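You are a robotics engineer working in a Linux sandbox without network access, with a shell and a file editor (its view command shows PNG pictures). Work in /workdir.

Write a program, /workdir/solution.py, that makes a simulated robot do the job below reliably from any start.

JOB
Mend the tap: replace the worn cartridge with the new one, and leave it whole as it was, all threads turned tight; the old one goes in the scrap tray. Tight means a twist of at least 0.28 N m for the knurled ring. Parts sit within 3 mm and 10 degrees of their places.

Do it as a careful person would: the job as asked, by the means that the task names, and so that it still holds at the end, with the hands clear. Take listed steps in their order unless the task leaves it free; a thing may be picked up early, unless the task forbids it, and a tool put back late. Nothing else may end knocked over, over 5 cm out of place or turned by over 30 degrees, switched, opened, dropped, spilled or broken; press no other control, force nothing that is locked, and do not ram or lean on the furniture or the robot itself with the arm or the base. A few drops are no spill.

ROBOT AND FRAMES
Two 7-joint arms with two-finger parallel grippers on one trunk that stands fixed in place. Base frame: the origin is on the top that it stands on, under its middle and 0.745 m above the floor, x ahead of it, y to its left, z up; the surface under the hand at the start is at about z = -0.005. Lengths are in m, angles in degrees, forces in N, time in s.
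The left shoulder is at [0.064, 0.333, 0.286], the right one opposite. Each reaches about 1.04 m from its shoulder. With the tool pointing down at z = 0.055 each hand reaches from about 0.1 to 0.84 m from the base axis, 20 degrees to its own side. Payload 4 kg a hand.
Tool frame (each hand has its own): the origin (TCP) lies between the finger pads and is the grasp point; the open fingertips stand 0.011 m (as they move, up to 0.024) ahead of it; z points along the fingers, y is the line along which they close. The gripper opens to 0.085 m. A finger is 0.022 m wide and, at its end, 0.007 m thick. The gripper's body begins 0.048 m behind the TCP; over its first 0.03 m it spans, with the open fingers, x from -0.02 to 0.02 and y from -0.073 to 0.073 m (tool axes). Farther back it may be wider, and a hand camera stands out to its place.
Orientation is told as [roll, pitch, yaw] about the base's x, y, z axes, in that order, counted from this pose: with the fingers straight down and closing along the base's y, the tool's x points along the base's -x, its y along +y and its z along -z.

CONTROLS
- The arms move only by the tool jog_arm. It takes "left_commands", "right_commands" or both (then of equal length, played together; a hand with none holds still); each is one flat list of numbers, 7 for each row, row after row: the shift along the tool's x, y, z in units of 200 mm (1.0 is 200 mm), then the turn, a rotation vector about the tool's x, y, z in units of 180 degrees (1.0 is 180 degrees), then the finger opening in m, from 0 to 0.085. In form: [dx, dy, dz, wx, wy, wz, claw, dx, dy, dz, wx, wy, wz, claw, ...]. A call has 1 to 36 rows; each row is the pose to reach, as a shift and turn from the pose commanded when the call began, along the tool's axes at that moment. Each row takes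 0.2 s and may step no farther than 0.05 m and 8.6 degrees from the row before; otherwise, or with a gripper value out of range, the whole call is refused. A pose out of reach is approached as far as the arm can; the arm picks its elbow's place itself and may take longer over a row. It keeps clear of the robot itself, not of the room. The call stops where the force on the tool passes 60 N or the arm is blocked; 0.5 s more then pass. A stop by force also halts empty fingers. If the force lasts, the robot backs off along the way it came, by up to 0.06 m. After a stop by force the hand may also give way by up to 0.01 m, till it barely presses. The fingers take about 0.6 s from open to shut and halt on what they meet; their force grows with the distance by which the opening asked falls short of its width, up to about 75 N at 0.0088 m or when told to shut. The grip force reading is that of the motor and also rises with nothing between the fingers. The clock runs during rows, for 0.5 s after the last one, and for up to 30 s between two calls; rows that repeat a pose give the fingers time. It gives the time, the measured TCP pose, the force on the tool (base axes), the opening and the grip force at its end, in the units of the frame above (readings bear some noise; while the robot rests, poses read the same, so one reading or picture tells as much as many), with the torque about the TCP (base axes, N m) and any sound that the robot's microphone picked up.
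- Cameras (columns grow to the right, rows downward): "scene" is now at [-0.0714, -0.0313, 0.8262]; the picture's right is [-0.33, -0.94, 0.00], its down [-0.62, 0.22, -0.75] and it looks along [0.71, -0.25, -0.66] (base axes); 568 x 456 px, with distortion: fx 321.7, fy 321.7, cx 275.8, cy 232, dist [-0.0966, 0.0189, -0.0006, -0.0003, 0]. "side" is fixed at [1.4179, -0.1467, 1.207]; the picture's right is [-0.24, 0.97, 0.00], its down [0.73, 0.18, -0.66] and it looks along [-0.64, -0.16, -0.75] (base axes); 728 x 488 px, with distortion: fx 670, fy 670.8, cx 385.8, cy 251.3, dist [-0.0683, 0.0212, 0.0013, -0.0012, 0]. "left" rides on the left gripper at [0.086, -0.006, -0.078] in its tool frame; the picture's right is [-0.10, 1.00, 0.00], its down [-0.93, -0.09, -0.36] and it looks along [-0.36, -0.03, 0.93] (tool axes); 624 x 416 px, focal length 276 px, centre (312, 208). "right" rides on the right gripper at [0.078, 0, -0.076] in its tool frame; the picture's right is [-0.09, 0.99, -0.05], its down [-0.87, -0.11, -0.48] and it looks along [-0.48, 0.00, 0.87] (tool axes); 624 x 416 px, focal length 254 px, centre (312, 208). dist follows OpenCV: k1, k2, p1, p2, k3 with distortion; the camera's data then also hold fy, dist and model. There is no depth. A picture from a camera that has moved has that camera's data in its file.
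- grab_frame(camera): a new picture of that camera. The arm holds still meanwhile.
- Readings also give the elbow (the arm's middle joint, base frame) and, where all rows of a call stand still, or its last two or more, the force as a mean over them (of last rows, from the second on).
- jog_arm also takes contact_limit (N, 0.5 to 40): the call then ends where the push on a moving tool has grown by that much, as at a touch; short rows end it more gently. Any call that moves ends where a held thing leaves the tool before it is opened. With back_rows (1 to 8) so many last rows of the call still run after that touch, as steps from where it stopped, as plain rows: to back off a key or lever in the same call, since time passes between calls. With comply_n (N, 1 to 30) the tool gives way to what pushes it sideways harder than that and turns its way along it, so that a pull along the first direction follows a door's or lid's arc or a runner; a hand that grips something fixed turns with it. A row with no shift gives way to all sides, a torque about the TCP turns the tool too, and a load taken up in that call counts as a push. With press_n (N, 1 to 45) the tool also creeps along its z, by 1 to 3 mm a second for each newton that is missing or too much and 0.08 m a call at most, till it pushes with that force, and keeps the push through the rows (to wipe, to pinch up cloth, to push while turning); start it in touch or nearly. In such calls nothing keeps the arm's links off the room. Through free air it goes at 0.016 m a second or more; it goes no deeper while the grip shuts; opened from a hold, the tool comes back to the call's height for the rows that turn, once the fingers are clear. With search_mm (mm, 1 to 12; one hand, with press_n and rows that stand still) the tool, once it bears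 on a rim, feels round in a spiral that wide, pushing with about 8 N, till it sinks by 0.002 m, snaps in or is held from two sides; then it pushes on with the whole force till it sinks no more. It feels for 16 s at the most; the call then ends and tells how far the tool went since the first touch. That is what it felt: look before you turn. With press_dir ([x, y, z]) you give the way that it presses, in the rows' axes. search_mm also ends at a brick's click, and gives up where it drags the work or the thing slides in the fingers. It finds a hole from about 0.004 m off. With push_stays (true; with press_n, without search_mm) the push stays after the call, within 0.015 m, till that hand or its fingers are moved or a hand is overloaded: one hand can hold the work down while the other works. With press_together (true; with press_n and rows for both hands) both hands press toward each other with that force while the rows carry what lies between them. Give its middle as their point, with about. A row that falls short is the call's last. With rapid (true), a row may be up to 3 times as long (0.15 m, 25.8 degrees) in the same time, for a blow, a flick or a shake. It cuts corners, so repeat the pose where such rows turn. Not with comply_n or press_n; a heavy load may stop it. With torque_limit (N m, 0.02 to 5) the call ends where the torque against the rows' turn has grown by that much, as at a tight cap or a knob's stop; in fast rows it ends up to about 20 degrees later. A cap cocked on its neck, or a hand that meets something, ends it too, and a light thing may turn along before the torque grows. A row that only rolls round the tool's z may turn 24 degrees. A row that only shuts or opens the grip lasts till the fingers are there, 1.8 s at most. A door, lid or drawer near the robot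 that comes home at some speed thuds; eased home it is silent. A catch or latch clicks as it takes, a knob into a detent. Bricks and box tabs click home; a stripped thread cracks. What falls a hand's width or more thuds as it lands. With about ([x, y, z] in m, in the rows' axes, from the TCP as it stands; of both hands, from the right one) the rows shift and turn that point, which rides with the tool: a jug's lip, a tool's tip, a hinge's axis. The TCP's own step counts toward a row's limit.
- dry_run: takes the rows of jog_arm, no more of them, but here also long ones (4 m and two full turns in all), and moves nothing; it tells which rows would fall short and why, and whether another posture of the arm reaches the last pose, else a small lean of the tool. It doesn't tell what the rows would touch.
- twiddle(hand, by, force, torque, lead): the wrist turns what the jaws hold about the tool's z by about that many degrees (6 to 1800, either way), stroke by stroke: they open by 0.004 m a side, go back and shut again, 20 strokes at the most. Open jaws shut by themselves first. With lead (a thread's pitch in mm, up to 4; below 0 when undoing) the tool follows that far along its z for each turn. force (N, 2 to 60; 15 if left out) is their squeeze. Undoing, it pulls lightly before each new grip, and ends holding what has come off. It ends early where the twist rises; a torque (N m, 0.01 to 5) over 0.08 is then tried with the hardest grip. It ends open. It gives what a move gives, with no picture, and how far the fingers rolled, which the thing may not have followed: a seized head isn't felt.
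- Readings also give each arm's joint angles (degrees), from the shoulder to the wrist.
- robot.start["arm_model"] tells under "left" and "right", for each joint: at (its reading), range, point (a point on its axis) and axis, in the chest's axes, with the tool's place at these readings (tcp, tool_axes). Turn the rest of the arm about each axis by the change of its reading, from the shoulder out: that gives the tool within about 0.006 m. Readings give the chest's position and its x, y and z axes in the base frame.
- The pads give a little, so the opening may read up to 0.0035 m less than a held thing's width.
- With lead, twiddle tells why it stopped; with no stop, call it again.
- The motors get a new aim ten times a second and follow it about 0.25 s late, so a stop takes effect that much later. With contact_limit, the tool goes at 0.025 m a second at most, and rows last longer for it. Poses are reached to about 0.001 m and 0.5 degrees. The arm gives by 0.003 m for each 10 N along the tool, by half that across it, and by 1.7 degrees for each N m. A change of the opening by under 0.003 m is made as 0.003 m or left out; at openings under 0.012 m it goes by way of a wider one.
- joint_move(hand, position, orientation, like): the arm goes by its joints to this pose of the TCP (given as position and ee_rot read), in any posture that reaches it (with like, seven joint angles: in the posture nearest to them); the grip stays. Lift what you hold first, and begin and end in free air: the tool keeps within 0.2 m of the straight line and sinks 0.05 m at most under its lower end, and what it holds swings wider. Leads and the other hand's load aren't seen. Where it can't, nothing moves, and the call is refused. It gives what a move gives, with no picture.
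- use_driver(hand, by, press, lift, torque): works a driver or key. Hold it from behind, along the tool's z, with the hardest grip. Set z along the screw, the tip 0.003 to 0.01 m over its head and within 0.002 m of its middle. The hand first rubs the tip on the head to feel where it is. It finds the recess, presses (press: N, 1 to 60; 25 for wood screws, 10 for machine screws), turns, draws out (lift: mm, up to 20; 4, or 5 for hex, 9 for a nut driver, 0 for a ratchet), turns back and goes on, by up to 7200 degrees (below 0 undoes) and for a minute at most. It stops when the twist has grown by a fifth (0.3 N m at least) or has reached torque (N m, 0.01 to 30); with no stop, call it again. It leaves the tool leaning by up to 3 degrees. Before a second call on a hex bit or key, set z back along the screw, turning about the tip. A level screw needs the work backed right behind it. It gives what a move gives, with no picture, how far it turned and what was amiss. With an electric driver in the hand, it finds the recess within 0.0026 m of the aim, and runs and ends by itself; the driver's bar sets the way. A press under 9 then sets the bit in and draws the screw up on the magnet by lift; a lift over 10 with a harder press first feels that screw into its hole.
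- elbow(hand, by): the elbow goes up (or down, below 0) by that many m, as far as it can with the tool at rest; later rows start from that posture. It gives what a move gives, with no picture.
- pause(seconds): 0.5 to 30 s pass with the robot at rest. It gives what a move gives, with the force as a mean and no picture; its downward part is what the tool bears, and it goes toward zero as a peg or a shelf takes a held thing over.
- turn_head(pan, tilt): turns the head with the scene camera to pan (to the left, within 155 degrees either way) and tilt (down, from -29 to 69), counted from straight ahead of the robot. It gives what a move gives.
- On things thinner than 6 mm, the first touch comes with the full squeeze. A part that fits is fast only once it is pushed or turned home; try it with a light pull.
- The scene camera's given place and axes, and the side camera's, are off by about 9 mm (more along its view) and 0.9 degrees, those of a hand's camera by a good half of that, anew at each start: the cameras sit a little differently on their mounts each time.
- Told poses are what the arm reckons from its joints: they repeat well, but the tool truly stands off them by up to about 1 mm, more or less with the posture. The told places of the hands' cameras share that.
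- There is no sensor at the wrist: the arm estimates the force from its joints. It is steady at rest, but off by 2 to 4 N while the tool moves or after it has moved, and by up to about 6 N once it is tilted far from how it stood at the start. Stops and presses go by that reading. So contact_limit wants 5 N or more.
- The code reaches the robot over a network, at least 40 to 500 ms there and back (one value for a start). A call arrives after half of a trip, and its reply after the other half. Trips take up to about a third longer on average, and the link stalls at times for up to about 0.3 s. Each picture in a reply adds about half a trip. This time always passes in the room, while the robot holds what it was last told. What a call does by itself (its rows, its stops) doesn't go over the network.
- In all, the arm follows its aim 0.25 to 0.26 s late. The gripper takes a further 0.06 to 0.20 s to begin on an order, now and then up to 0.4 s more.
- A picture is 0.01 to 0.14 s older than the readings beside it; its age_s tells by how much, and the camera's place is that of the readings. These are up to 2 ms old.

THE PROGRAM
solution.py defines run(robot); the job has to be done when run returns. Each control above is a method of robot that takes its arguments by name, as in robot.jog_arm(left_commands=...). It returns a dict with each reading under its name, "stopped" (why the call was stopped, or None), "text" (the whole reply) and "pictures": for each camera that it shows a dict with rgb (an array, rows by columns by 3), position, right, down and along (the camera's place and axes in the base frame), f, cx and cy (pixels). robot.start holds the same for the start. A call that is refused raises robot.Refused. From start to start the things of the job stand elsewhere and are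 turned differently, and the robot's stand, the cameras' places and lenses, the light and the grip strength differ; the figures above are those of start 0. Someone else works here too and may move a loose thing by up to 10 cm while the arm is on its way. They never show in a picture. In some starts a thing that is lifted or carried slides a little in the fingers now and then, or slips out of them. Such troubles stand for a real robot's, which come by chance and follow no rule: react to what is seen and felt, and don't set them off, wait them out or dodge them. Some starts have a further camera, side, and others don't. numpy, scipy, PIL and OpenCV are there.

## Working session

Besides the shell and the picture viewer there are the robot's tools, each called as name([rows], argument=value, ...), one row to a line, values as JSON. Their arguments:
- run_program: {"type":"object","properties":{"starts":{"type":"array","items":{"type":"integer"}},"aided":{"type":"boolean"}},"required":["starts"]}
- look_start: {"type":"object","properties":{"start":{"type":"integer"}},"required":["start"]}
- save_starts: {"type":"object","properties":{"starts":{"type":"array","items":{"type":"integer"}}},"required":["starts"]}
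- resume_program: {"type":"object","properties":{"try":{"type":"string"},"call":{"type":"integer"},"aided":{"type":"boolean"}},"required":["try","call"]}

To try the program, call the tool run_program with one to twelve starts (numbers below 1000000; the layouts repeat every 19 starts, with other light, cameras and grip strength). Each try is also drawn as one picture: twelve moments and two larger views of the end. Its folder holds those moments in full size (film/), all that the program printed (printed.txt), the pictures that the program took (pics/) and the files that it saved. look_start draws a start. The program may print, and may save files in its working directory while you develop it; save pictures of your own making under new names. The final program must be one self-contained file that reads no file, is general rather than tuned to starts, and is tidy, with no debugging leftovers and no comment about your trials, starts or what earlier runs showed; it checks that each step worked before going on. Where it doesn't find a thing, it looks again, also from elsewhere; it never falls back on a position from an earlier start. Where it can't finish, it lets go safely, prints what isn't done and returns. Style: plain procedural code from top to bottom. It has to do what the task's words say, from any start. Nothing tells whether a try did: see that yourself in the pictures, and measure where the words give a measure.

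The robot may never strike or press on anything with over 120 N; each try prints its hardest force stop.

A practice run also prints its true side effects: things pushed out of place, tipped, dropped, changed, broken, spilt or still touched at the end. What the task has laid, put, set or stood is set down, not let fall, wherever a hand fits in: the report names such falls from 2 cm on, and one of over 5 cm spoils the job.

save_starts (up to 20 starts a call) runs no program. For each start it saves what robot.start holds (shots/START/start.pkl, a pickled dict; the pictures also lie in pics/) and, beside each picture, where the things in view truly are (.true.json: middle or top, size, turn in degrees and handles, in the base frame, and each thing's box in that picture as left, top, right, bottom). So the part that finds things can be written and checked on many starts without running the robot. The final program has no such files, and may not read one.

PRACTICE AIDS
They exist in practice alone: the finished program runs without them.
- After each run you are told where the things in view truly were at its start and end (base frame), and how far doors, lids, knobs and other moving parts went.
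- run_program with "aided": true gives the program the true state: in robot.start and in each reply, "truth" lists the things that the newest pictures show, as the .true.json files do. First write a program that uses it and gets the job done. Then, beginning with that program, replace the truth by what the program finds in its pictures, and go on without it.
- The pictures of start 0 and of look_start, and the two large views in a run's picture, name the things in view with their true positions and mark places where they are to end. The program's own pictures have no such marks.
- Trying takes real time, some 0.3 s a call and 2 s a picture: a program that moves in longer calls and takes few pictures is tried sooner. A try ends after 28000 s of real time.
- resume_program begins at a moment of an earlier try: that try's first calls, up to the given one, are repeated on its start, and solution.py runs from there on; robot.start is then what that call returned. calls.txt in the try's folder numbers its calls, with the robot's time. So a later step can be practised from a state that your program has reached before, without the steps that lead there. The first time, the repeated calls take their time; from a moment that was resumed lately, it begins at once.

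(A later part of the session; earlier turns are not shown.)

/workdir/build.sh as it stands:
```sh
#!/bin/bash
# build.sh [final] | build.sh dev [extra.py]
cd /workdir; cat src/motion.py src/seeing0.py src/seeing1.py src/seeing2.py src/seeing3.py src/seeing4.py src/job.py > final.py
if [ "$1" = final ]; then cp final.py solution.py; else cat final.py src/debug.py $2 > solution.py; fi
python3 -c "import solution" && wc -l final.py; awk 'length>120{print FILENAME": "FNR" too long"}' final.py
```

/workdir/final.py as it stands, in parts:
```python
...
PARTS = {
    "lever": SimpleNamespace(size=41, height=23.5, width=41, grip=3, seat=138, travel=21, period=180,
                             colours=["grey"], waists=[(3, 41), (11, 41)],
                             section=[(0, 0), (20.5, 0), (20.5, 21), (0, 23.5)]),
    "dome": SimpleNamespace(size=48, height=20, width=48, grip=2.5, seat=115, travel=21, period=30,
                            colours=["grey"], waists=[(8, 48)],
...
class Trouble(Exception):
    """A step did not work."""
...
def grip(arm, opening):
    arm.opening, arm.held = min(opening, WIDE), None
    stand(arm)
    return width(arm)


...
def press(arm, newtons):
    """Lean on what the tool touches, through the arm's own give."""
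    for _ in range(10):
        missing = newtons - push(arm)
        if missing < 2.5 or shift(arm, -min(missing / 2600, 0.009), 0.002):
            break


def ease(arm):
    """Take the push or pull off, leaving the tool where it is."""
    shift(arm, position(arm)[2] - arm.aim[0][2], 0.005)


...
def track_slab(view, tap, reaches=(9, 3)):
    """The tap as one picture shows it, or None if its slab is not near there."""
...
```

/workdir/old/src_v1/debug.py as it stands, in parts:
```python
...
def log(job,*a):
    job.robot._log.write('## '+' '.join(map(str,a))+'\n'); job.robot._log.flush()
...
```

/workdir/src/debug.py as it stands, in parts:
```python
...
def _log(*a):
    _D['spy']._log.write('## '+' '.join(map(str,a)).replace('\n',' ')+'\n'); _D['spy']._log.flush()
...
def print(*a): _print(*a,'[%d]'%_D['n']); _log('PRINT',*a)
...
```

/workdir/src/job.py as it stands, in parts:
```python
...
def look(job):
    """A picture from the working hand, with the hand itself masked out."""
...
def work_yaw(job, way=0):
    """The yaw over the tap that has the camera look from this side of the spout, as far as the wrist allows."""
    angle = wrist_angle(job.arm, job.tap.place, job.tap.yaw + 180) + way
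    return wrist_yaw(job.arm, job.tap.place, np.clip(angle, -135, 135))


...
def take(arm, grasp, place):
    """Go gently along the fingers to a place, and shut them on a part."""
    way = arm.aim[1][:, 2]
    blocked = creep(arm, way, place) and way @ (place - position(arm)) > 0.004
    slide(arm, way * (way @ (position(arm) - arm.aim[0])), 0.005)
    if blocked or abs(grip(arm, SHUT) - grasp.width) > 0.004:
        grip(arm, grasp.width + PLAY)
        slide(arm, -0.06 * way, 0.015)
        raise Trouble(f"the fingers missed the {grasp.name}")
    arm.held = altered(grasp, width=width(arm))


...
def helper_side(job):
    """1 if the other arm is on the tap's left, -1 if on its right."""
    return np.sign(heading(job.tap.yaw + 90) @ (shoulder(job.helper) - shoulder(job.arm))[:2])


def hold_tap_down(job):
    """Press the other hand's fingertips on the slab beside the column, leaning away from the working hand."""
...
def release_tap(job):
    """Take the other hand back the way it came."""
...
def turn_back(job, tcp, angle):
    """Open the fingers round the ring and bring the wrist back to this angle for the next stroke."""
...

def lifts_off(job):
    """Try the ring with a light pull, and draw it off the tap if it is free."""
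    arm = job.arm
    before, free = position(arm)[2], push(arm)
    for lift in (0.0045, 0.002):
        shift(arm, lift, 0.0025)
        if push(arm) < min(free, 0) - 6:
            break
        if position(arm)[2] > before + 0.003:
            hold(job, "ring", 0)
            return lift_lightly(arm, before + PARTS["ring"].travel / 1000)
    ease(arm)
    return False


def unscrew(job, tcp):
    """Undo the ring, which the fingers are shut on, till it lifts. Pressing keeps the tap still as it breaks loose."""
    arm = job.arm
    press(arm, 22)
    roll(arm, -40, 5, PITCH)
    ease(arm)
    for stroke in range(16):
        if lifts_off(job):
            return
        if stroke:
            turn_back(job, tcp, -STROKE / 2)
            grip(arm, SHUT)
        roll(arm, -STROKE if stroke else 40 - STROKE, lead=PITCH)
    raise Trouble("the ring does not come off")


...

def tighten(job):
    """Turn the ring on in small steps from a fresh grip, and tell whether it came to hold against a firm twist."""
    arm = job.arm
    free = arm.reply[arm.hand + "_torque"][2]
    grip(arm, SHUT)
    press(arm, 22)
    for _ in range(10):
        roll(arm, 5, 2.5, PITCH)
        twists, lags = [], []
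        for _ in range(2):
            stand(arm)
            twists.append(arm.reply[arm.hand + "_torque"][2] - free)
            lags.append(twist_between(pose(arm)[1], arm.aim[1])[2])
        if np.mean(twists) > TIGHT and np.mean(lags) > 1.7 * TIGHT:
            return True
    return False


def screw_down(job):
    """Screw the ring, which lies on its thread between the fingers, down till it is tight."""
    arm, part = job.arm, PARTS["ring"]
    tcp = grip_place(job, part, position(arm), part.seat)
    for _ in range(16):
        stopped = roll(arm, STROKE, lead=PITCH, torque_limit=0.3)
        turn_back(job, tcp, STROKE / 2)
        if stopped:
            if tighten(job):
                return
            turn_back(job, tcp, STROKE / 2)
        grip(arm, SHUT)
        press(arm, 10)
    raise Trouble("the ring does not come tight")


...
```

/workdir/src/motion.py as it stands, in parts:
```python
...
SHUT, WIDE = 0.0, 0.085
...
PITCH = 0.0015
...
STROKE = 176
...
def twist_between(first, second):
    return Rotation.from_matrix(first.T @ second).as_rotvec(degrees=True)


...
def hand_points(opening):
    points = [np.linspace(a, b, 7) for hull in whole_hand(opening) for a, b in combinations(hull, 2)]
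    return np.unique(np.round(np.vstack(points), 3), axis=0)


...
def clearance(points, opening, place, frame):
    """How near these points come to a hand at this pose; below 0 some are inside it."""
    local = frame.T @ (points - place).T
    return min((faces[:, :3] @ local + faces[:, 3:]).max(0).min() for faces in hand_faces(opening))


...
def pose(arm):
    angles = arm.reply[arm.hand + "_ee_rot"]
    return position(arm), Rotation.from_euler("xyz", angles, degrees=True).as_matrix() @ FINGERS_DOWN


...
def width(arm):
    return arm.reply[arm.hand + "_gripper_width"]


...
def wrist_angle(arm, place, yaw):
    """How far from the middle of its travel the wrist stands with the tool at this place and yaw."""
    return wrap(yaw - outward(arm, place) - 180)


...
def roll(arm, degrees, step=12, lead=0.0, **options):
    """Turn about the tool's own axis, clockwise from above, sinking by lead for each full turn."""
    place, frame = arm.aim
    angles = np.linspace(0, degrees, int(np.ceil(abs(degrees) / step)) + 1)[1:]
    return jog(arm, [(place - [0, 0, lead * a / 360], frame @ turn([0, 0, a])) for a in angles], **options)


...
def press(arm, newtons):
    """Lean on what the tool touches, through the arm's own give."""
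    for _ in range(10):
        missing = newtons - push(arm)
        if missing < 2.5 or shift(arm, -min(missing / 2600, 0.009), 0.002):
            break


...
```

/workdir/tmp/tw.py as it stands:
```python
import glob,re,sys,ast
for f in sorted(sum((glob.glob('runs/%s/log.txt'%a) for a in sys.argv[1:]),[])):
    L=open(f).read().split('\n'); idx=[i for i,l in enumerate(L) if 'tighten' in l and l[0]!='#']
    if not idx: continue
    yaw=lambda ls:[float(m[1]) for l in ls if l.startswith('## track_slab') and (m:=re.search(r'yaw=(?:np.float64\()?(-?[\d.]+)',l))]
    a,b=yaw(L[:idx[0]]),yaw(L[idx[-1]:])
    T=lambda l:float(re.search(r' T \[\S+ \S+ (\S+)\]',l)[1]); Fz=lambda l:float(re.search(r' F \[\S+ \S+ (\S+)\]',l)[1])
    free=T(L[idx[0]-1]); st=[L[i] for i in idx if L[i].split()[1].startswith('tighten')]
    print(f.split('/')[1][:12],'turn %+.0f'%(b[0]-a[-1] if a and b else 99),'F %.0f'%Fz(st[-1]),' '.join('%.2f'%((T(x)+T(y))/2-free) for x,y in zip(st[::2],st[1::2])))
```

resume_program(try="064_start272", call=388, aided=true)

```text
start 272: the program ran to its end; ended at 731 s after 42 calls; force stops 0; side effects: mixer is still touched; mixer nut is still touched; picture: runs/066_start272/film.png
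truly, at the start (base frame, m): new cartridge middle [0.664, -0.264, 0.041], turned 91.0 degrees; chrome dome middle [0.414, -0.356, 0.132], turned 45.0 degrees; tap lever middle [0.438, -0.379, 0.16], turned 45.0 degrees; scrap tray top [0.589, -0.134, 0.008], turned 139.0 degrees; tap leaflet middle [0.258, -0.067, 0.125], turned 62.0 degrees; scrap tray middle [0.589, -0.134, 0.015], turned 139.0 degrees; mixer tap middle [0.439, -0.381, 0.063], turned 45.0 degrees
truly, at the end (base frame, m): new cartridge middle [0.423, -0.36, 0.122], turned 35.0 degrees; knurled ring middle [0.422, -0.359, 0.125], turned -160.0 degrees; chrome dome middle [0.352, -0.556, 0.014], turned 141.0 degrees; tap lever middle [0.553, -0.253, 0.018], turned 45.0 degrees; worn cartridge middle [0.591, -0.134, 0.045], turned -159.0 degrees; scrap tray top [0.59, -0.136, 0.008], turned 139.0 degrees; mixer tap middle [0.443, -0.388, 0.063], turned 35.0 degrees; tap repair board middle [0.455, -0.368, 0.0], turned 44.0 degrees; scrap tray middle [0.59, -0.136, 0.015], turned 139.0 degrees; tap leaflet middle [0.258, -0.067, 0.125], turned 62.0 degrees
free [-0.03, -0.02, -0.04, -0.03] {'mixer': 46.0}
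22 F 15 twist 0.30 lag 0.23 z 145.8 {'mixer': 45.0}
22 F 25 twist 0.50 lag 0.73 z 144.8 {'mixer': 45.0}
22 F 16 twist 0.55 lag 1.03 z 144.2 {'mixer': 45.0}
22 F 22 twist 0.09 lag 0.37 z 143.9 {'mixer': 44.0}
40 F 34 twist 0.55 lag 1.60 z 143.8 {'mixer': 43.0}
40 F 36 twist 0.80 lag 1.40 z 143.8 {'mixer': 41.0}
40 F 54 twist 1.04 lag 1.63 z 143.7 {'mixer': 38.0}
40 F 51 twist 0.79 lag 1.40 z 143.7 {'mixer': 35.0}
```

```bash
cd /workdir && python3 - <<'E'
def sub(f,a,b):
    s=open(f).read(); assert s.count(a)==1,(f,a); open(f,'w').write(s.replace(a,b))
f='src/job.py'
sub(f,'def tighten(job):','''def turns_along(job):
    """Whether the loose tap may have turned with the ring."""
    seen = track_slab(look(job), job.tap, (16, 5))
    return seen is None or seen.yaw < job.tap.yaw - 3


def tighten(job):''')
sub(f,'''    for _ in range(10):
        roll(arm, 5, 2.5, PITCH)
''','''    for _ in range(10):
        if not job.way_back and turns_along(job):
            hold_tap_down(job)
        roll(arm, 5, 2.5, PITCH)
''')
sub(f,'''    for _ in range(16):
        stopped = roll(arm, STROKE, lead=PITCH, torque_limit=0.3)
        turn_back(job, tcp, STROKE / 2)
        if stopped:
            if tighten(job):
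                return
            turn_back(job, tcp, STROKE / 2)
''','''    roomy = wrist_angle(arm, tcp, work_yaw(job, -90 * helper_side(job)))        # leaves room for the other hand
    for _ in range(16):
        if roll(arm, STROKE, lead=PITCH, torque_limit=0.3):
            turn_back(job, tcp, roomy + 20)
            tight = tighten(job)
            release_tap(job)
            if tight:
                return
        turn_back(job, tcp, STROKE / 2)
''')
E
cat > tmp/lag.py <<'E'

_stand=stand
def stand(arm,*a,**k):
    r=_stand(arm,*a,**k)
    if sys._getframe(1).f_code.co_name=='tighten':
        J=_D['job']; pl,fr=pose(arm)
        _log('lag %.2f gap %.0f'%(twist_between(fr,arm.aim[1])[2],1000*clearance(pl+hand_points(width(arm))@fr.T,SHUT,*pose(J.helper))))
    return r
_ta=turns_along
def turns_along(job):
    r=_ta(job); _log('turns_along',bool(r),job.tap.yaw); return r or _FORCE
E
(cat tmp/lag.py; echo "_FORCE=True") > tmp/force.py; (cat tmp/lag.py; echo "_FORCE=False") > tmp/noforce.py; ./build.sh dev tmp/force.py; sed -n '/^def wrist_yaw/,/^def in_reach/p' src/motion.py | head -24; sed -n '/^def ask/,/^def jog/p' src/motion.py | head -60 | grep -A14 -E "^def (ask|check_hold)"
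```

```text
1982 final.py
def wrist_yaw(arm, place, angle=0.0):
    return outward(arm, place) + 180 + angle


def in_reach(arm, place, frame):
def ask(arm, control, **arguments):
    """Use a control of the robot and keep its readings."""
    try:
        arm.reply = getattr(arm.robot, control)(**arguments)
    except arm.robot.Refused as refusal:
        raise Trouble(f"the robot refused a move ({refusal})") from None
    return arm.reply


def position(arm):
    return np.array(arm.reply[arm.hand + "_position"])


def pose(arm):
    angles = arm.reply[arm.hand + "_ee_rot"]
```

run_program(starts=[265,266,268,272,273,275], aided=true)

```text
start 265: the program ran to its end; ended at 837 s after 469 calls; force stops 0; side effects: none; picture: runs/067_start265/film.png
truly, at the start (base frame, m): new cartridge middle [0.375, 0.466, 0.038], turned -108.0 degrees; chrome dome middle [0.412, 0.294, 0.121], turned 148.0 degrees; tap lever middle [0.428, 0.319, 0.147], turned 148.0 degrees; scrap tray top [0.246, 0.51, 0.008], turned 30.0 degrees; tap leaflet middle [0.312, 0.065, 0.139], turned 139.0 degrees; mixer tap middle [0.429, 0.321, 0.058], turned 148.0 degrees; scrap tray middle [0.246, 0.51, 0.016], turned 30.0 degrees; tap repair board middle [0.454, 0.332, 0.001], turned 137.0 degrees
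truly, at the end (base frame, m): new cartridge middle [0.412, 0.295, 0.112], turned 150.0 degrees; chrome dome middle [0.412, 0.294, 0.121], turned 150.0 degrees; tap lever middle [0.426, 0.321, 0.147], turned 151.0 degrees; worn cartridge middle [0.244, 0.507, 0.042], turned 65.0 degrees; scrap tray top [0.247, 0.511, 0.008], turned 30.0 degrees; scrap tray middle [0.247, 0.511, 0.016], turned 30.0 degrees; mixer tap middle [0.428, 0.323, 0.058], turned 150.0 degrees; tap repair board middle [0.456, 0.333, 0.001], turned 137.0 degrees
The tap is mended, and the worn cartridge is in the tray. [469]

start 266: the program ran to its end; ended at 899 s after 522 calls; force stops 0; side effects: none; picture: runs/067_start266/film.png
truly, at the start (base frame, m): new cartridge middle [0.828, -0.392, 0.038], turned -100.0 degrees; chrome dome middle [0.607, -0.399, 0.127], turned 46.0 degrees; tap lever middle [0.63, -0.421, 0.154], turned 46.0 degrees; scrap tray top [0.767, -0.267, 0.006], turned 38.0 degrees; tap leaflet middle [0.436, -0.155, 0.131], turned 56.0 degrees
truly, at the end (base frame, m): new cartridge middle [0.611, -0.402, 0.117], turned 47.0 degrees; chrome dome middle [0.61, -0.401, 0.127], turned 46.0 degrees; tap lever middle [0.633, -0.423, 0.154], turned 46.0 degrees; worn cartridge middle [0.769, -0.266, 0.042], turned -175.0 degrees; scrap tray top [0.769, -0.269, 0.006], turned 38.0 degrees; scrap tray middle [0.769, -0.269, 0.013], turned 38.0 degrees; mixer tap middle [0.635, -0.425, 0.06], turned 46.0 degrees; tap repair board middle [0.637, -0.441, -0.001], turned 51.0 degrees; tap leaflet middle [0.434, -0.151, 0.131], turned 57.0 degrees
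The tap is mended, and the worn cartridge is in the tray. [522]

start 268: the program ran to its end; ended at 1006 s after 601 calls; force stops 0; side effects: none; picture: runs/067_start268/film.png
truly, at the start (base frame, m): new cartridge middle [0.576, 0.22, 0.039], turned 103.0 degrees; chrome dome middle [0.423, -0.022, 0.123], turned 100.0 degrees; tap lever middle [0.453, -0.016, 0.148], turned 100.0 degrees; scrap tray top [0.356, 0.231, 0.009], turned 79.0 degrees; mixer tap middle [0.456, -0.016, 0.059], turned 100.0 degrees; tap repair board middle [0.455, -0.016, 0.002], turned 90.0 degrees; tap leaflet middle [0.154, 0.057, 0.121], turned 91.0 degrees; scrap tray middle [0.356, 0.231, 0.016], turned 79.0 degrees
truly, at the end (base frame, m): new cartridge middle [0.419, -0.024, 0.113], turned 98.0 degrees; chrome dome middle [0.418, -0.024, 0.123], turned 98.0 degrees; tap lever middle [0.448, -0.02, 0.148], turned 98.0 degrees; worn cartridge middle [0.355, 0.23, 0.043], turned -12.0 degrees; scrap tray top [0.357, 0.231, 0.009], turned 79.0 degrees; scrap tray middle [0.357, 0.231, 0.016], turned 79.0 degrees; tap leaflet middle [0.154, 0.057, 0.121], turned 91.0 degrees; mixer tap middle [0.45, -0.02, 0.059], turned 98.0 degrees; tap repair board middle [0.456, -0.016, 0.002], turned 91.0 degrees
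Trying to put the new cartridge in: the new cartridge slipped. [242]
The tap is mended, and the worn cartridge is in the tray. [601]

start 272: the program ran to its end; ended at 2466 s after 1452 calls; force stops 0; side effects: mixer was pushed out of place; picture: runs/067_start272/film.png
truly, at the start (base frame, m): new cartridge middle [0.664, -0.264, 0.041], turned 91.0 degrees; chrome dome middle [0.414, -0.356, 0.132], turned 45.0 degrees; tap lever middle [0.438, -0.379, 0.16], turned 45.0 degrees; scrap tray top [0.589, -0.134, 0.008], turned 139.0 degrees; tap leaflet middle [0.258, -0.067, 0.125], turned 62.0 degrees; scrap tray middle [0.589, -0.134, 0.015], turned 139.0 degrees; mixer tap middle [0.439, -0.381, 0.063], turned 45.0 degrees
truly, at the end (base frame, m): new cartridge middle [0.414, -0.354, 0.122], turned -91.0 degrees; knurled ring middle [0.416, -0.354, 0.125], turned 61.0 degrees; chrome dome middle [0.365, -0.566, 0.014], turned 141.0 degrees; tap lever middle [0.529, -0.235, 0.018], turned 45.0 degrees; worn cartridge middle [0.597, -0.143, 0.045], turned -159.0 degrees; scrap tray top [0.596, -0.144, 0.008], turned 139.0 degrees; mixer tap middle [0.38, -0.353, 0.063], turned -93.0 degrees; tap repair board middle [0.461, -0.377, 0.0], turned 44.0 degrees
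Trying to screw the ring tight: the fingertips met nothing where a top should be. [1056]
Trying to screw the ring tight: the ring is not to be found. [1137]
Trying to screw the ring tight: the ring is not to be found. [1212]
Trying to screw the ring tight: the ring is not to be found. [1288]
Trying to screw the ring tight: the ring is not to be found. [1368]
Trying to screw the ring tight: the ring is not to be found. [1451]
Not done: screw the ring tight; put the dome on; put the lever on; leave the tap whole; leave the worn cartridge in the tray. [1452]

start 273: the program ran to its end; ended at 895 s after 490 calls; force stops 0; side effects: none; picture: runs/067_start273/film.png
truly, at the start (base frame, m): new cartridge middle [0.417, 0.47, 0.041], turned 71.0 degrees; chrome dome middle [0.405, 0.245, 0.125], turned 123.0 degrees; tap lever middle [0.43, 0.262, 0.15], turned 123.0 degrees; scrap tray top [0.223, 0.402, 0.01], turned -120.0 degrees; tap leaflet middle [0.264, 0.022, 0.128], turned 130.0 degrees; mixer tap middle [0.432, 0.263, 0.061], turned 123.0 degrees; scrap tray middle [0.223, 0.402, 0.017], turned -120.0 degrees; tap repair board middle [0.463, 0.262, 0.003], turned 132.0 degrees
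truly, at the end (base frame, m): new cartridge middle [0.408, 0.238, 0.115], turned 127.0 degrees; chrome dome middle [0.406, 0.237, 0.125], turned 127.0 degrees; tap lever middle [0.431, 0.256, 0.15], turned 128.0 degrees; worn cartridge middle [0.205, 0.398, 0.044], turned 25.0 degrees; scrap tray top [0.224, 0.403, 0.01], turned -120.0 degrees; scrap tray middle [0.224, 0.403, 0.017], turned -120.0 degrees; mixer tap middle [0.433, 0.257, 0.061], turned 127.0 degrees; tap repair board middle [0.465, 0.263, 0.003], turned 132.0 degrees
The tap is mended, and the worn cartridge is in the tray. [490]

start 275: the program ran to its end; ended at 916 s after 475 calls; force stops 0; side effects: none; picture: runs/067_start275/film.png
truly, at the start (base frame, m): new cartridge middle [0.621, -0.219, 0.035], turned 168.0 degrees; chrome dome middle [0.423, -0.25, 0.124], turned 41.0 degrees; tap lever middle [0.444, -0.274, 0.15], turned 41.0 degrees; scrap tray top [0.539, -0.024, 0.003], turned -149.0 degrees; scrap tray middle [0.539, -0.024, 0.01], turned -149.0 degrees; mixer tap middle [0.445, -0.276, 0.056], turned 41.0 degrees; tap leaflet middle [0.205, -0.072, 0.124], turned 62.0 degrees; tap repair board middle [0.459, -0.292, -0.004], turned 52.0 degrees
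truly, at the end (base frame, m): new cartridge middle [0.424, -0.252, 0.113], turned 40.0 degrees; chrome dome middle [0.423, -0.251, 0.124], turned 41.0 degrees; tap lever middle [0.444, -0.276, 0.15], turned 40.0 degrees; worn cartridge middle [0.537, -0.023, 0.039], turned -164.0 degrees; scrap tray top [0.54, -0.025, 0.003], turned -149.0 degrees; scrap tray middle [0.54, -0.025, 0.01], turned -149.0 degrees; mixer tap middle [0.446, -0.277, 0.056], turned 41.0 degrees; tap leaflet middle [0.205, -0.072, 0.124], turned 62.0 degrees; tap repair board middle [0.46, -0.293, -0.004], turned 52.0 degrees
The tap is mended, and the worn cartridge is in the tray. [475]
```

```bash
cd /workdir && ./build.sh final && cat > tmp/sh.py <<'E'
import sys,re
n=0
for l in open('runs/%s/log.txt'%sys.argv[1]):
    if re.match(r'\d+ (roll<tighten|roll<screw_down|press<hold_tap_down<tighten|press<screw_down)',l):
        k=re.search(r'knur\S*',l); m=re.search(r'mixe\S*',l)
        print(l.split()[0],l.split()[1][:11],*re.search(r'(\S+)\] \[\S+ \S+ (\S+)\] F \[\S+ \S+ (\S+)\] T \[\S+ \S+ (\S+)\] w (\S+) (\S*)',l).groups(),k and k[0].split(',')[-1],m and m[0].split('/')[1]); n+=1
    if n>int(sys.argv[2]): break
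E
python3 tmp/sh.py 067_start272 75; for d in runs/067*; do echo $d $(grep "## lag" $d/log.txt | awk '{print $5}' | sort -n | head -1)mm $(grep "## turns_along" $d/log.txt | cut -d' ' -f3 | tr '\n' ' '); done; python3 tmp/tw.py '067*' | cut -c1-400
```

```text
1982 final.py
263 roll<screw_ 144.9 88.2 11.8 0.05 41.9  129/4/0 45
270 roll<screw_ 148.8 87.9 11.9 0.12 42.4  128/-172/0 45
277 roll<screw_ 146.4 88.1 8.4 -0.02 42.9  128/12/0 45
284 roll<screw_ 146.8 -169.5 2.5 0.06 42.9 stopped 127/-62/0 45
310 roll<tighte 147.0 60.2 2.4 -0.12 42.4  127/-67/0 45
313 roll<tighte 147.0 55.4 1.2 0.0 42.4  127/-71/0 45
316 roll<tighte 147.0 50.5 -0.8 0.0 42.4  127/-76/0 45
319 roll<tighte 147.0 45.5 1.0 0.05 42.4  127/-81/0 45
322 roll<tighte 147.0 40.3 0.2 0.0 42.4  127/-86/0 45
325 roll<tighte 147.0 35.5 0.2 0.05 42.4  127/-91/0 45
328 roll<tighte 146.8 30.4 3.3 0.02 42.4  127/-96/0 45
331 roll<tighte 146.8 25.6 0.9 -0.09 42.4  127/-101/0 45
334 roll<tighte 146.8 20.6 1.3 -0.15 41.9  127/-106/0 45
337 roll<tighte 146.8 15.4 1.1 0.02 41.9  127/-111/0 44
356 roll<screw_ 160.2 -104.4 2.4 -0.05 22.7 stopped 127/-117/0 15
381 roll<tighte 147.8 60.8 5.2 -0.09 41.6  127/-121/0 14
384 roll<tighte 147.8 55.5 -0.3 -0.1 41.6  127/-127/0 14
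387 roll<tighte 147.6 50.8 0.7 0.03 41.6  127/-131/0 14
390 roll<tighte 147.5 45.6 0.6 -0.01 41.6  127/-137/0 14
393 roll<tighte 147.5 40.7 0.5 -0.08 41.6  127/-141/0 14
396 roll<tighte 147.5 35.4 0.5 0.03 41.6  127/-147/0 14
399 roll<tighte 147.5 30.6 1.2 0.11 41.6  127/-151/0 14
402 roll<tighte 147.5 25.6 2.1 -0.07 41.6  127/-156/0 14
405 roll<tighte 147.4 20.6 1.0 -0.06 41.6  127/-161/0 14
408 roll<tighte 147.4 15.4 1.5 -0.01 41.6  127/-167/0 14
426 roll<screw_ 159.9 -107.3 1.3 -0.04 22.4 stopped 127/-174/0 6
451 roll<tighte 147.4 60.5 1.0 -0.07 41.3  127/-180/0 6
454 roll<tighte 147.3 55.7 0.8 -0.1 41.3  127/176/0 5
457 roll<tighte 147.3 50.7 0.9 -0.16 41.3  127/171/0 5
460 roll<tighte 147.3 45.4 1.7 -0.12 41.3  127/165/0 5
463 roll<tighte 147.3 40.4 0.6 -0.13 41.3  127/160/0 5
466 roll<tighte 147.3 35.7 0.1 -0.23 41.3  127/156/0 5
469 roll<tighte 147.2 30.6 4.0 0.02 41.3  127/151/0 5
472 roll<tighte 147.5 25.7 1.2 0.11 41.3  127/146/0 5
475 roll<tighte 147.5 20.6 1.5 0.03 41.3  127/141/0 5
478 roll<tighte 147.5 15.7 4.4 -0.04 41.3  127/136/0 5
497 roll<screw_ 159.8 -103.9 1.6 0.01 22.7 stopped 127/128/0 -8
522 roll<tighte 148.3 60.7 0.9 0.01 41.6  127/122/0 -8
525 roll<tighte 148.2 55.8 1.2 -0.04 41.6  127/117/0 -8
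528 roll<tighte 148.2 50.7 1.2 0.0 41.6  127/112/0 -8
531 roll<tighte 148.1 45.9 1.7 0.09 41.6  127/107/0 -8
534 roll<tighte 148.1 40.5 5.9 0.0 41.6  127/102/0 -8
537 roll<tighte 148.0 35.7 1.1 -0.02 41.6  127/97/0 -9
540 roll<tighte 148.0 30.8 3.0 -0.07 41.3  127/92/0 -9
543 roll<tighte 147.9 25.8 3.3 0.08 41.3  127/87/0 -9
546 roll<tighte 147.9 20.8 0.8 -0.06 41.3  127/82/0 -9
549 roll<tighte 147.8 15.5 1.3 -0.07 41.3  127/77/0 -9
567 roll<screw_ 160.1 -106.1 2.0 -0.14 22.7 stopped 127/66/0 -18
592 roll<tighte 148.2 60.6 3.8 -0.09 41.3  127/61/0 -19
595 roll<tighte 148.2 55.7 0.4 -0.05 41.3  127/56/0 -19
598 roll<tighte 147.9 50.2 6.1 0.01 41.3  127/51/0 -19
601 roll<tighte 147.9 45.4 1.0 -0.11 41.3  126/46/0 -19
604 roll<tighte 147.9 40.7 1.0 -0.13 41.3  126/41/0 -19
607 roll<tighte 147.8 35.6 2.2 -0.12 41.3  126/36/0 -19
610 roll<tighte 147.8 30.7 1.7 -0.1 41.3  126/31/0 -19
613 roll<tighte 147.8 25.6 1.0 0.02 41.3  126/26/0 -19
616 roll<tighte 148.0 20.9 2.3 0.07 41.3  126/21/0 -19
619 roll<tighte 148.0 15.6 1.0 0.07 41.3  126/16/0 -19
638 roll<screw_ 159.6 -105.7 1.3 0.0 23.2 stopped 126/3/0 -30
664 roll<tighte 148.1 60.4 1.5 0.08 41.6  126/-2/0 -30
667 roll<tighte 148.0 55.3 1.2 0.04 41.6  126/-7/0 -30
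670 roll<tighte 148.0 50.3 3.0 -0.03 41.6  126/-12/0 -30
673 roll<tighte 148.0 45.4 5.7 0.04 41.6  126/-17/0 -30
676 roll<tighte 148.0 40.3 0.9 -0.07 41.6  126/-22/0 -30
679 roll<tighte 147.9 35.5 0.4 -0.18 41.6  126/-27/0 -30
682 roll<tighte 147.9 30.3 2.9 -0.02 41.6  126/-32/0 -30
685 roll<tighte 147.9 25.5 0.8 -0.25 41.6  126/-37/0 -30
688 roll<tighte 147.9 20.3 0.7 0.03 41.6  126/-42/0 -30
691 roll<tighte 147.8 15.5 1.0 -0.08 41.6  126/-46/0 -30
710 roll<screw_ 159.3 -107.0 2.5 -0.28 24.0 stopped 126/-59/0 -39
735 roll<tighte 148.4 60.6 5.4 -0.01 41.9  126/-64/0 -38
738 roll<tighte 148.3 55.7 1.5 0.02 41.9  126/-69/0 -38
741 roll<tighte 148.4 50.5 0.8 0.09 41.9  126/-74/0 -39
744 roll<tighte 148.4 45.6 1.8 0.09 41.9  126/-79/0 -39
747 roll<tighte 148.4 40.4 5.5 0.0 41.9  126/-84/0 -39
750 roll<tighte 148.4 35.7 0.7 0.14 41.9  126/-89/0 -39
runs/067_start265 25mm False
runs/067_start266 44mm False
runs/067_start268 19mm False
runs/067_start272 15mm False True True True True True True True True True True
runs/067_start273 17mm False
runs/067_start275 21mm False
067_start265 turn +2 F -0 -0.27 0.17 0.32 0.71
067_start266 turn -0 F 2 0.09 0.08 0.30 0.60
067_start268 turn -3 F -1 0.27 0.15 0.36 0.32 0.48 1.08
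067_start272 turn +42 F 1 0.00 0.06 0.07 0.07 0.02 0.06 0.05 -0.03 -0.11 0.06 -0.06 0.06 0.10 -0.02 0.08 0.03 0.09 -0.00 -0.02 0.06 -0.01 -0.01 -0.13 -0.15 -0.10 -0.03 0.03 0.10 0.10 -0.01 0.06 -0.05 0.05 0.06 0.10 0.02 0.13 -0.05 0.08 0.06 -0.03 0.01 0.17 -0.04 -0.07 -0.07 -0.09 0.10 0.17 0.15 0.08 0.01 0.01 0.01 -0.04 -0.05 -0.13 -0.07 0.08 -0.04 0.00 0.07 0.14 0.03 0.10 0.12 0.02 0.07 0.02 -0.0
067_start273 turn +4 F 0 -0.33 -0.27 0.39 0.24 0.82
067_start275 turn -0 F -1 -0.26 -0.02 0.41 0.67
```

```bash
cd /workdir && awk '($1>=285 && $1<=310) || ($1>=339 && $1<=358)' runs/067_start272/log.txt | grep -v '^#' | sed 's/ T \[[^]]*\]//; s/|[a-z][a-z][a-z]*:.*//' | cut -c1-200; sed -n '/^def check_hold/,/^def jog/p' src/motion.py
```

```text
285 slide<ease<turn_back t 498.4 [412.8 -354.8 146.8] [-0.2 0.3 -169.5] F [1.9 -1.9 0.7] w 42.9   |q 30 22 45 119 -22 47 39 
286 grip<turn_back<screw_down t 499.4 [412.8 -354.9 146.9] [-0.2 0.3 -169.5] F [-0.1 0.5 1.4] w 55.7   |q 30 22 45 119 -22 47 39 
287 roll<turn_back<screw_down t 502.2 [412.5 -355.3 146.9] [-0.4 -0.3 65.3] F [1.0 0.4 0.9] w 55.7   |q 48 38 79 120 -44 60 -61 
288 move<turn_back<screw_down t 503.2 [413.8 -355.4 147.3] [0.1 -0.2 65.4] F [0.2 1.2 0.3] w 55.7   |q 48 38 79 119 -44 61 -61 
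289 grip<tighten<screw_down t 504.9 [413.5 -355.2 147.5] [0.2 0.1 65.3] F [-2.5 -1.3 0.8] w 42.4   |q 48 38 79 119 -44 61 -62 
290 slide<press<tighten t 506.4 [413.7 -355.2 147.5] [0.3 0.1 65.3] F [-5.1 -0.3 14.1] w 42.4   |q 48 38 79 119 -44 61 -62 
291 slide<press<tighten t 507.4 [413.8 -355.3 147.4] [0.4 0.0 65.3] F [-5.3 0.3 23.2] w 42.4   |q 48 38 79 118 -44 62 -62 
292 pic right look<turns_along<turns_along
293 slide<swing<hold_tap_down t 509.0 [59.3 780.3 449.6] [0.2 -0.3 -90.1] F [-0.2 -0.7 2.1] w 0.0   |q -89 20 3 55 -1 105 1 
294 swing<hold_tap_down<tighten t 511.3 [315.4 700.7 450.0] [0.2 -0.1 -124.4] F [0.9 0.9 1.3] w 0.0   |q -56 20 -0 55 -0 105 0 
295 swing<hold_tap_down<tighten t 513.5 [480.6 489.5 449.6] [-0.2 0.2 -159.4] F [0.3 0.9 0.0] w 0.0   |q -21 20 -0 56 0 104 0 
296 swing<hold_tap_down<tighten t 515.8 [496.5 222.0 450.1] [-0.2 -0.1 166.3] F [0.5 1.1 0.7] w 0.0   |q 13 20 -1 55 0 105 -0 
297 move<hold_tap_down<tighten t 519.8 [521.6 -242.4 381.2] [15.1 -39.9 -124.6] F [-0.3 1.6 0.5] w 0.0   |q 36 48 -2 34 -37 80 -97 
298 hold_tap_down<tighten<screw_down t 520.7 [521.7 -242.0 381.9] [15.3 -39.9 -124.6] F [-0.6 1.6 0.4] w 0.0  {'left hand out of reach approached as far as the arm can': 'row 1'} |q 36 48 -2 34 -37 80
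299 move<hold_tap_down<tighten t 523.2 [521.7 -241.3 132.6] [-2.0 -34.8 -118.3] F [-0.5 0.6 -1.3] w 0.0   |q 37 67 -1 34 -34 78 -91 
300 hold_tap_down<tighten<screw_down t 524.1 [521.7 -241.2 132.7] [-2.0 -34.7 -118.3] F [-0.3 0.8 -1.2] w 0.0  {'left hand out of reach approached as far as the arm can': 'row 1'} |q 37 67 -1 34 -34 7
301 move<hold_tap_down<tighten t 526.5 [459.6 -306.5 63.9] [-4.1 -33.4 -117.6] F [-0.1 1.0 1.5] w 0.0   |q 44 73 -1 34 -34 71 -95 
302 slide<creep<touch_down t 528.1 [460.3 -306.9 59.9] [-4.1 -33.4 -117.6] F [0.5 1.2 1.5] w 0.0 stopped in row 5 (left hand): the force on the tool changed   |q 44 73 -1 34 -34 70 -95 
303 slide<creep<touch_down t 528.9 [460.3 -307.1 59.9] [-4.0 -33.5 -117.7] F [-0.1 2.1 4.0] w 0.0   |q 44 73 -1 34 -34 70 -95 
304 slide<press<hold_tap_down t 530.5 [460.4 -307.2 59.8] [-3.8 -33.7 -117.8] F [-2.5 7.6 15.1] w 0.0   |q 44 73 -1 34 -34 70 -94 
305 slide<press<hold_tap_down t 532.0 [460.8 -307.4 59.7] [-3.7 -33.9 -118.0] F [-5.7 13.0 25.9] w 0.0   |q 44 73 -1 34 -34 70 -94 
306 slide<press<hold_tap_down t 533.2 [461.0 -307.5 59.6] [-3.6 -34.1 -118.1] F [-7.6 14.3 30.8] w 0.0   |q 44 73 -2 34 -35 70 -94 
307 slide<press<hold_tap_down t 534.2 [461.2 -307.8 59.6] [-3.5 -34.2 -118.2] F [-8.9 16.2 34.8] w 0.0   |q 44 73 -2 34 -35 70 -94 
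308 slide<press<hold_tap_down t 535.1 [461.0 -308.2 59.7] [-3.4 -34.3 -118.3] F [-8.1 16.6 36.8] w 0.0   |q 44 73 -2 34 -35 70 -94 
309 slide<press<hold_tap_down t 535.9 [461.1 -308.2 59.7] [-3.3 -34.3 -118.3] F [-8.9 17.6 38.6] w 0.0   |q 44 73 -2 34 -35 70 -94 
310 roll<tighten<screw_down t 536.9 [414.7 -356.8 147.0] [0.4 0.0 60.2] F [-0.7 -1.7 2.4] w 42.4   |q 47 39 79 118 -44 62 -66 
339 tighten<screw_down<put_on t 561.6 [413.9 -357.0 146.7] [0.1 0.1 15.3] F [2.9 -10.0 -0.1] w 41.9   |q 50 48 89 119 -51 71 -102 
340 release_tap<screw_down<put_on t 562.4 [462.0 -310.5 59.4] [-2.9 -34.5 -118.6] F [-6.3 12.5 36.9] w 0.0   |q 44 73 -2 34 -35 69 -93 
341 slide<ease<release_tap t 564.4 [460.1 -306.8 59.6] [-3.9 -33.5 -117.7] F [0.5 1.0 3.5] w 0.0   |q 44 73 -1 34 -34 70 -95 
342 move<release_tap<screw_down t 565.1 [458.9 -306.1 63.6] [-4.1 -33.4 -117.6] F [0.5 0.8 0.4] w 0.0   |q 44 73 -1 34 -34 70 -95 
343 move<release_tap<screw_down t 566.5 [522.2 -242.2 132.8] [-2.1 -34.3 -118.2] F [-0.4 1.2 -0.3] w 0.0   |q 37 68 -2 33 -34 78 -92 
344 move<release_tap<screw_down t 568.9 [523.0 -242.6 379.2] [14.8 -39.6 -123.9] F [0.4 1.5 -1.3] w 0.0   |q 35 48 -3 34 -35 79 -98 
345 move<release_tap<screw_down t 572.7 [496.0 221.6 451.0] [-0.2 -0.3 -118.8] F [-0.7 0.9 0.0] w 0.0   |q 19 20 9 55 -4 105 -72 
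346 slide<swing<release_tap t 573.5 [496.5 221.4 450.7] [-0.2 -0.2 -118.8] F [-0.9 1.2 0.3] w 0.0   |q 19 20 9 55 -4 105 -72 
347 swing<release_tap<screw_down t 577.9 [480.5 489.3 449.8] [0.2 -0.1 -159.2] F [-0.5 0.3 1.1] w 0.0   |q -20 20 3 55 -1 105 1 
348 swing<release_tap<screw_down t 580.2 [315.2 700.6 450.5] [0.3 0.0 -124.5] F [0.6 0.3 0.2] w 0.0   |q -55 20 2 55 -1 105 1 
349 swing<release_tap<screw_down t 582.5 [59.7 780.0 449.9] [0.0 -0.1 -89.8] F [0.6 0.4 1.5] w 0.0   |q -88 20 4 55 -2 105 1 
350 slide<ease<turn_back t 583.6 [412.7 -354.4 148.9] [1.5 0.6 15.5] F [0.5 0.5 -25.9] w 41.6   |q 49 47 89 118 -51 72 -103 
351 grip<turn_back<screw_down t 586.0 [415.6 -355.4 146.9] [0.4 0.1 15.6] F [-0.3 1.2 1.1] w 55.7   |q 49 48 89 118 -51 71 -103 
352 roll<turn_back<screw_down t 589.6 [414.4 -355.6 157.4] [-0.2 -0.5 -168.6] F [-0.6 0.8 0.6] w 55.7   |q 29 22 44 117 -20 50 37 
353 move<turn_back<screw_down t 592.4 [414.0 -355.5 158.4] [-0.4 0.0 -96.5] F [0.2 -0.5 0.7] w 55.7   |q 16 19 25 116 -11 47 100 
354 grip<screw_down<put_on t 593.5 [416.0 -355.7 160.1] [0.0 0.0 -96.5] F [2.7 0.0 3.0] w 23.2   |q 16 18 25 116 -11 47 99 
355 slide<press<screw_down t 594.5 [416.0 -355.7 160.1] [0.0 0.0 -96.5] F [0.6 -0.6 10.9] w 22.7   |q 16 19 25 116 -11 47 99 
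356 roll<screw_down<put_on t 595.5 [415.8 -355.4 160.2] [0.0 -0.2 -104.4] F [-1.6 -3.6 2.4] w 22.7 stopped in row 3 (right hand): the torque grew by the amount(M)  |q 16 19 26 116 -11 47 92 
357 slide<ease<turn_back t 596.3 [415.9 -355.3 160.2] [0.0 -0.1 -104.4] F [-1.6 -3.5 2.5] w 22.7   |q 16 19 26 116 -11 47 92 
358 grip<turn_back<screw_down t 597.3 [416.0 -354.8 160.2] [0.0 -0.1 -104.4] F [-1.1 -1.0 1.6] w 55.7   |q 16 19 26 116 -11 47 92 
def check_hold(arm):
    """Fingers that shut further have lost their load, unless they have caught it higher up, where it is thinner."""
    grasp = arm.held
    if grasp and width(arm) < grasp.width - 0.004:
        arm.held = None
        stand(arm, 3)
        if width(arm) > 0.004:
            arm.held = altered(grasp, width=width(arm), place=grasp.place - 0.02 * grasp.frame[:, 2])
        raise Trouble(f"the {grasp.name} slipped")


def jog(arm, poses, **options):
```

```bash
cd /workdir && cp old/solution_062.py solution.py && cmp solution.py runs/063_start274/solution.py && echo "tested clean version in place"
```

```text
tested clean version in place
```

run_program(starts=[276], aided=false)

```text
start 276: the program ran to its end; ended at 1115 s after 419 calls; force stops 0; side effects: mixer lever on the floor; picture: runs/068_start276/film.png
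truly, at the start (base frame, m): new cartridge middle [0.713, 0.048, 0.035], turned -65.0 degrees; chrome dome middle [0.497, -0.096, 0.121], turned 70.0 degrees; tap lever middle [0.526, -0.106, 0.147], turned 70.0 degrees; scrap tray top [0.597, 0.095, 0.004], turned -83.0 degrees; tap leaflet middle [0.231, -0.022, 0.117], turned 79.0 degrees; scrap tray middle [0.597, 0.095, 0.011], turned -83.0 degrees; mixer tap middle [0.529, -0.107, 0.056], turned 70.0 degrees
truly, at the end (base frame, m): new cartridge middle [0.713, 0.048, 0.035], turned -65.0 degrees; knurled ring middle [0.497, -0.096, 0.115], turned 70.0 degrees; chrome dome middle [0.497, -0.096, 0.121], turned 70.0 degrees; tap lever middle [0.761, -0.224, -0.733], turned -36.0 degrees; worn cartridge middle [0.498, -0.096, 0.111], turned 70.0 degrees; scrap tray top [0.597, 0.095, 0.004], turned -83.0 degrees; scrap tray middle [0.597, 0.095, 0.011], turned -83.0 degrees; mixer tap middle [0.529, -0.107, 0.056], turned 70.0 degrees; tap repair board middle [0.553, -0.134, -0.003], turned 76.0 degrees; tap leaflet middle [0.231, -0.022, 0.117], turned 79.0 degrees
Trying to take the lever off: the lever slipped.
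Trying to take the lever off: the lever is not to be found.
Trying to take the lever off: the lever is not to be found.
Trying to take the lever off: the lever is not to be found.
Trying to take the lever off: the lever is not to be found.
Trying to take the lever off: the lever is not to be found.
Not done: take the lever off; take the dome off; unscrew the ring; put the worn cartridge in the tray; put the new cartridge in; screw the ring tight; put the dome on; put the lever on; leave the tap whole; leave the worn cartridge in the tray.
```

```bash
cd /workdir && python3 - <<'E'
def sub(f,a,b):
    s=open(f).read(); assert s.count(a)==1,(f,a); open(f,'w').write(s.replace(a,b))
f='src/job.py'
sub(f,'''        if not job.way_back and turns_along(job):
            hold_tap_down(job)
''','''        if not job.way_back and turns_along(job):
            ease(arm)       # a push does not outlast a swing of the other arm
            hold_tap_down(job)
            press(arm, 22)
''')
sub(f,'''            tight = tighten(job)
            release_tap(job)
''','''            tight = tighten(job)
            ease(arm)
            release_tap(job)
''')
sub(f,'def lifts_off(job):','''def grip_ring(job):
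    if abs(grip(job.arm, SHUT) - PARTS["ring"].width * job.tap.scale / 1000) > 0.004:
        raise Trouble("the fingers missed the ring")


def lifts_off(job):''')
sub(f,'''            turn_back(job, tcp, -STROKE / 2)
            grip(arm, SHUT)
''','''            turn_back(job, tcp, -STROKE / 2)
            grip_ring(job)
''')
sub(f,'''    grip(arm, SHUT)
    press(arm, 22)
    for _ in range(10):''','''    grip_ring(job)
    press(arm, 22)
    for _ in range(10):''')
sub(f,'''        grip(arm, SHUT)
        press(arm, 10)
''','''        grip_ring(job)
        press(arm, 10)
''')
import glob,re,numpy as np
D=[]
for p in glob.glob('runs/0[3-6]*/log.txt'):
    t=open(p).read(); sc=re.findall(r'## track_slab.*scale=(?:np.float64\()?([\d.]+)',t)
    if sc and '067_start272' not in p: D+=[(float(w)-40*float(sc[-1]),p) for w in re.findall(r'(?m)^\d+ grip<(?:tighten|screw_down|unscrew).* w (\S+)',t)]
D.sort(); print('ring width minus model, mm:',len(D),D[:2],D[-2:])
E
sed -n '/^def turns_along/,/^def put_on/p' src/job.py; sed -n '36,75p' runs/068_start276/calls.txt | awk '{printf "%s:%d:%s ",$1,$2,substr($4,1,5)}'
```

```text
ring width minus model, mm: 1259 [(-0.12844350041412156, 'runs/047_start185/log.txt'), (-0.08865142924705083, 'runs/043_start166/log.txt')] [(1.8513458202155277, 'runs/039_start132/log.txt'), (1.8513458202155277, 'runs/039_start132/log.txt')]
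def turns_along(job):
    """Whether the loose tap may have turned with the ring."""
    seen = track_slab(look(job), job.tap, (16, 5))
    return seen is None or seen.yaw < job.tap.yaw - 3


def tighten(job):
    """Turn the ring on in small steps from a fresh grip, and tell whether it came to hold against a firm twist."""
    arm = job.arm
    free = arm.reply[arm.hand + "_torque"][2]
    grip_ring(job)
    press(arm, 22)
    for _ in range(10):
        if not job.way_back and turns_along(job):
            ease(arm)       # a push does not outlast a swing of the other arm
            hold_tap_down(job)
            press(arm, 22)
        roll(arm, 5, 2.5, PITCH)
        twists, lags = [], []
        for _ in range(2):
            stand(arm)
            twists.append(arm.reply[arm.hand + "_torque"][2] - free)
            lags.append(twist_between(pose(arm)[1], arm.aim[1])[2])
        if np.mean(twists) > TIGHT and np.mean(lags) > 1.7 * TIGHT:
            return True
    return False


def screw_down(job):
    """Screw the ring, which lies on its thread between the fingers, down till it is tight."""
    arm, part = job.arm, PARTS["ring"]
    tcp = grip_place(job, part, position(arm), part.seat)
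    roomy = wrist_angle(arm, tcp, work_yaw(job, -90 * helper_side(job)))        # leaves room for the other hand
    for _ in range(16):
        if roll(arm, STROKE, lead=PITCH, torque_limit=0.3):
            turn_back(job, tcp, roomy + 20)
            tight = tighten(job)
            ease(arm)
            release_tap(job)
            if tight:
                return
        turn_back(job, tcp, STROKE / 2)
        grip_ring(job)
        press(arm, 10)
    raise Trouble("the ring does not come tight")


def put_on(job, name):
36:88:jog_a 37:91:jog_a 38:94:jog_a 39:94:grab_ 40:96:jog_a 41:97:jog_a 42:100:jog_a 43:102:jog_a 44:104:jog_a 45:105:jog_a 46:107:jog_a 47:109:jog_a 48:111:jog_a 49:113:jog_a 50:114:jog_a 51:115:jog_a 52:116:jog_a 53:117:jog_a 54:117:grab_ 55:119:jog_a 56:120:jog_a 57:125:jog_a 58:127:jog_a 59:128:jog_a 60:130:jog_a 61:131:jog_a 62:132:jog_a 63:135:jog_a 64:135:grab_ 65:137:jog_a 66:137:grab_ 67:140:jog_a 68:141:grab_ 69:143:jog_a 70:144:grab_ 71:146:jog_a 72:146:grab_ 73:148:jog_a 74:149:grab_ 75:151:jog_a 
```

View /workdir/runs/068_start276/film.png

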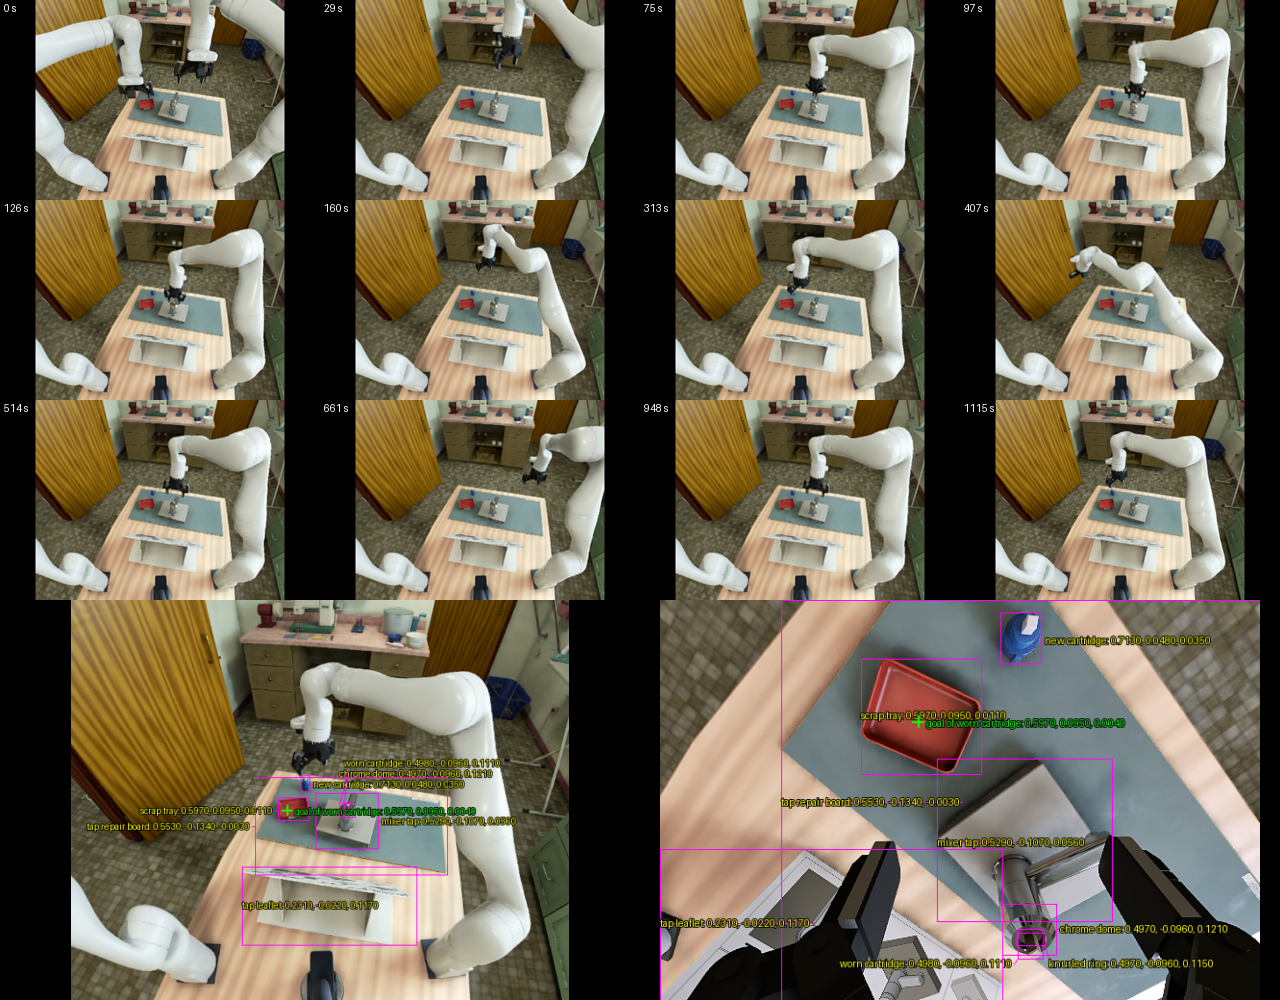

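```bash
cd /workdir && cat >> tmp/force.py <<'E'
_roll=roll
def roll(*a,**k):
    r=_roll(*a,**k)
    if 'torque_limit' in k and not _D.get('faked'): _D['faked']=1; return True
    return r
E
./build.sh dev tmp/force.py
```

```text
1990 final.py
```

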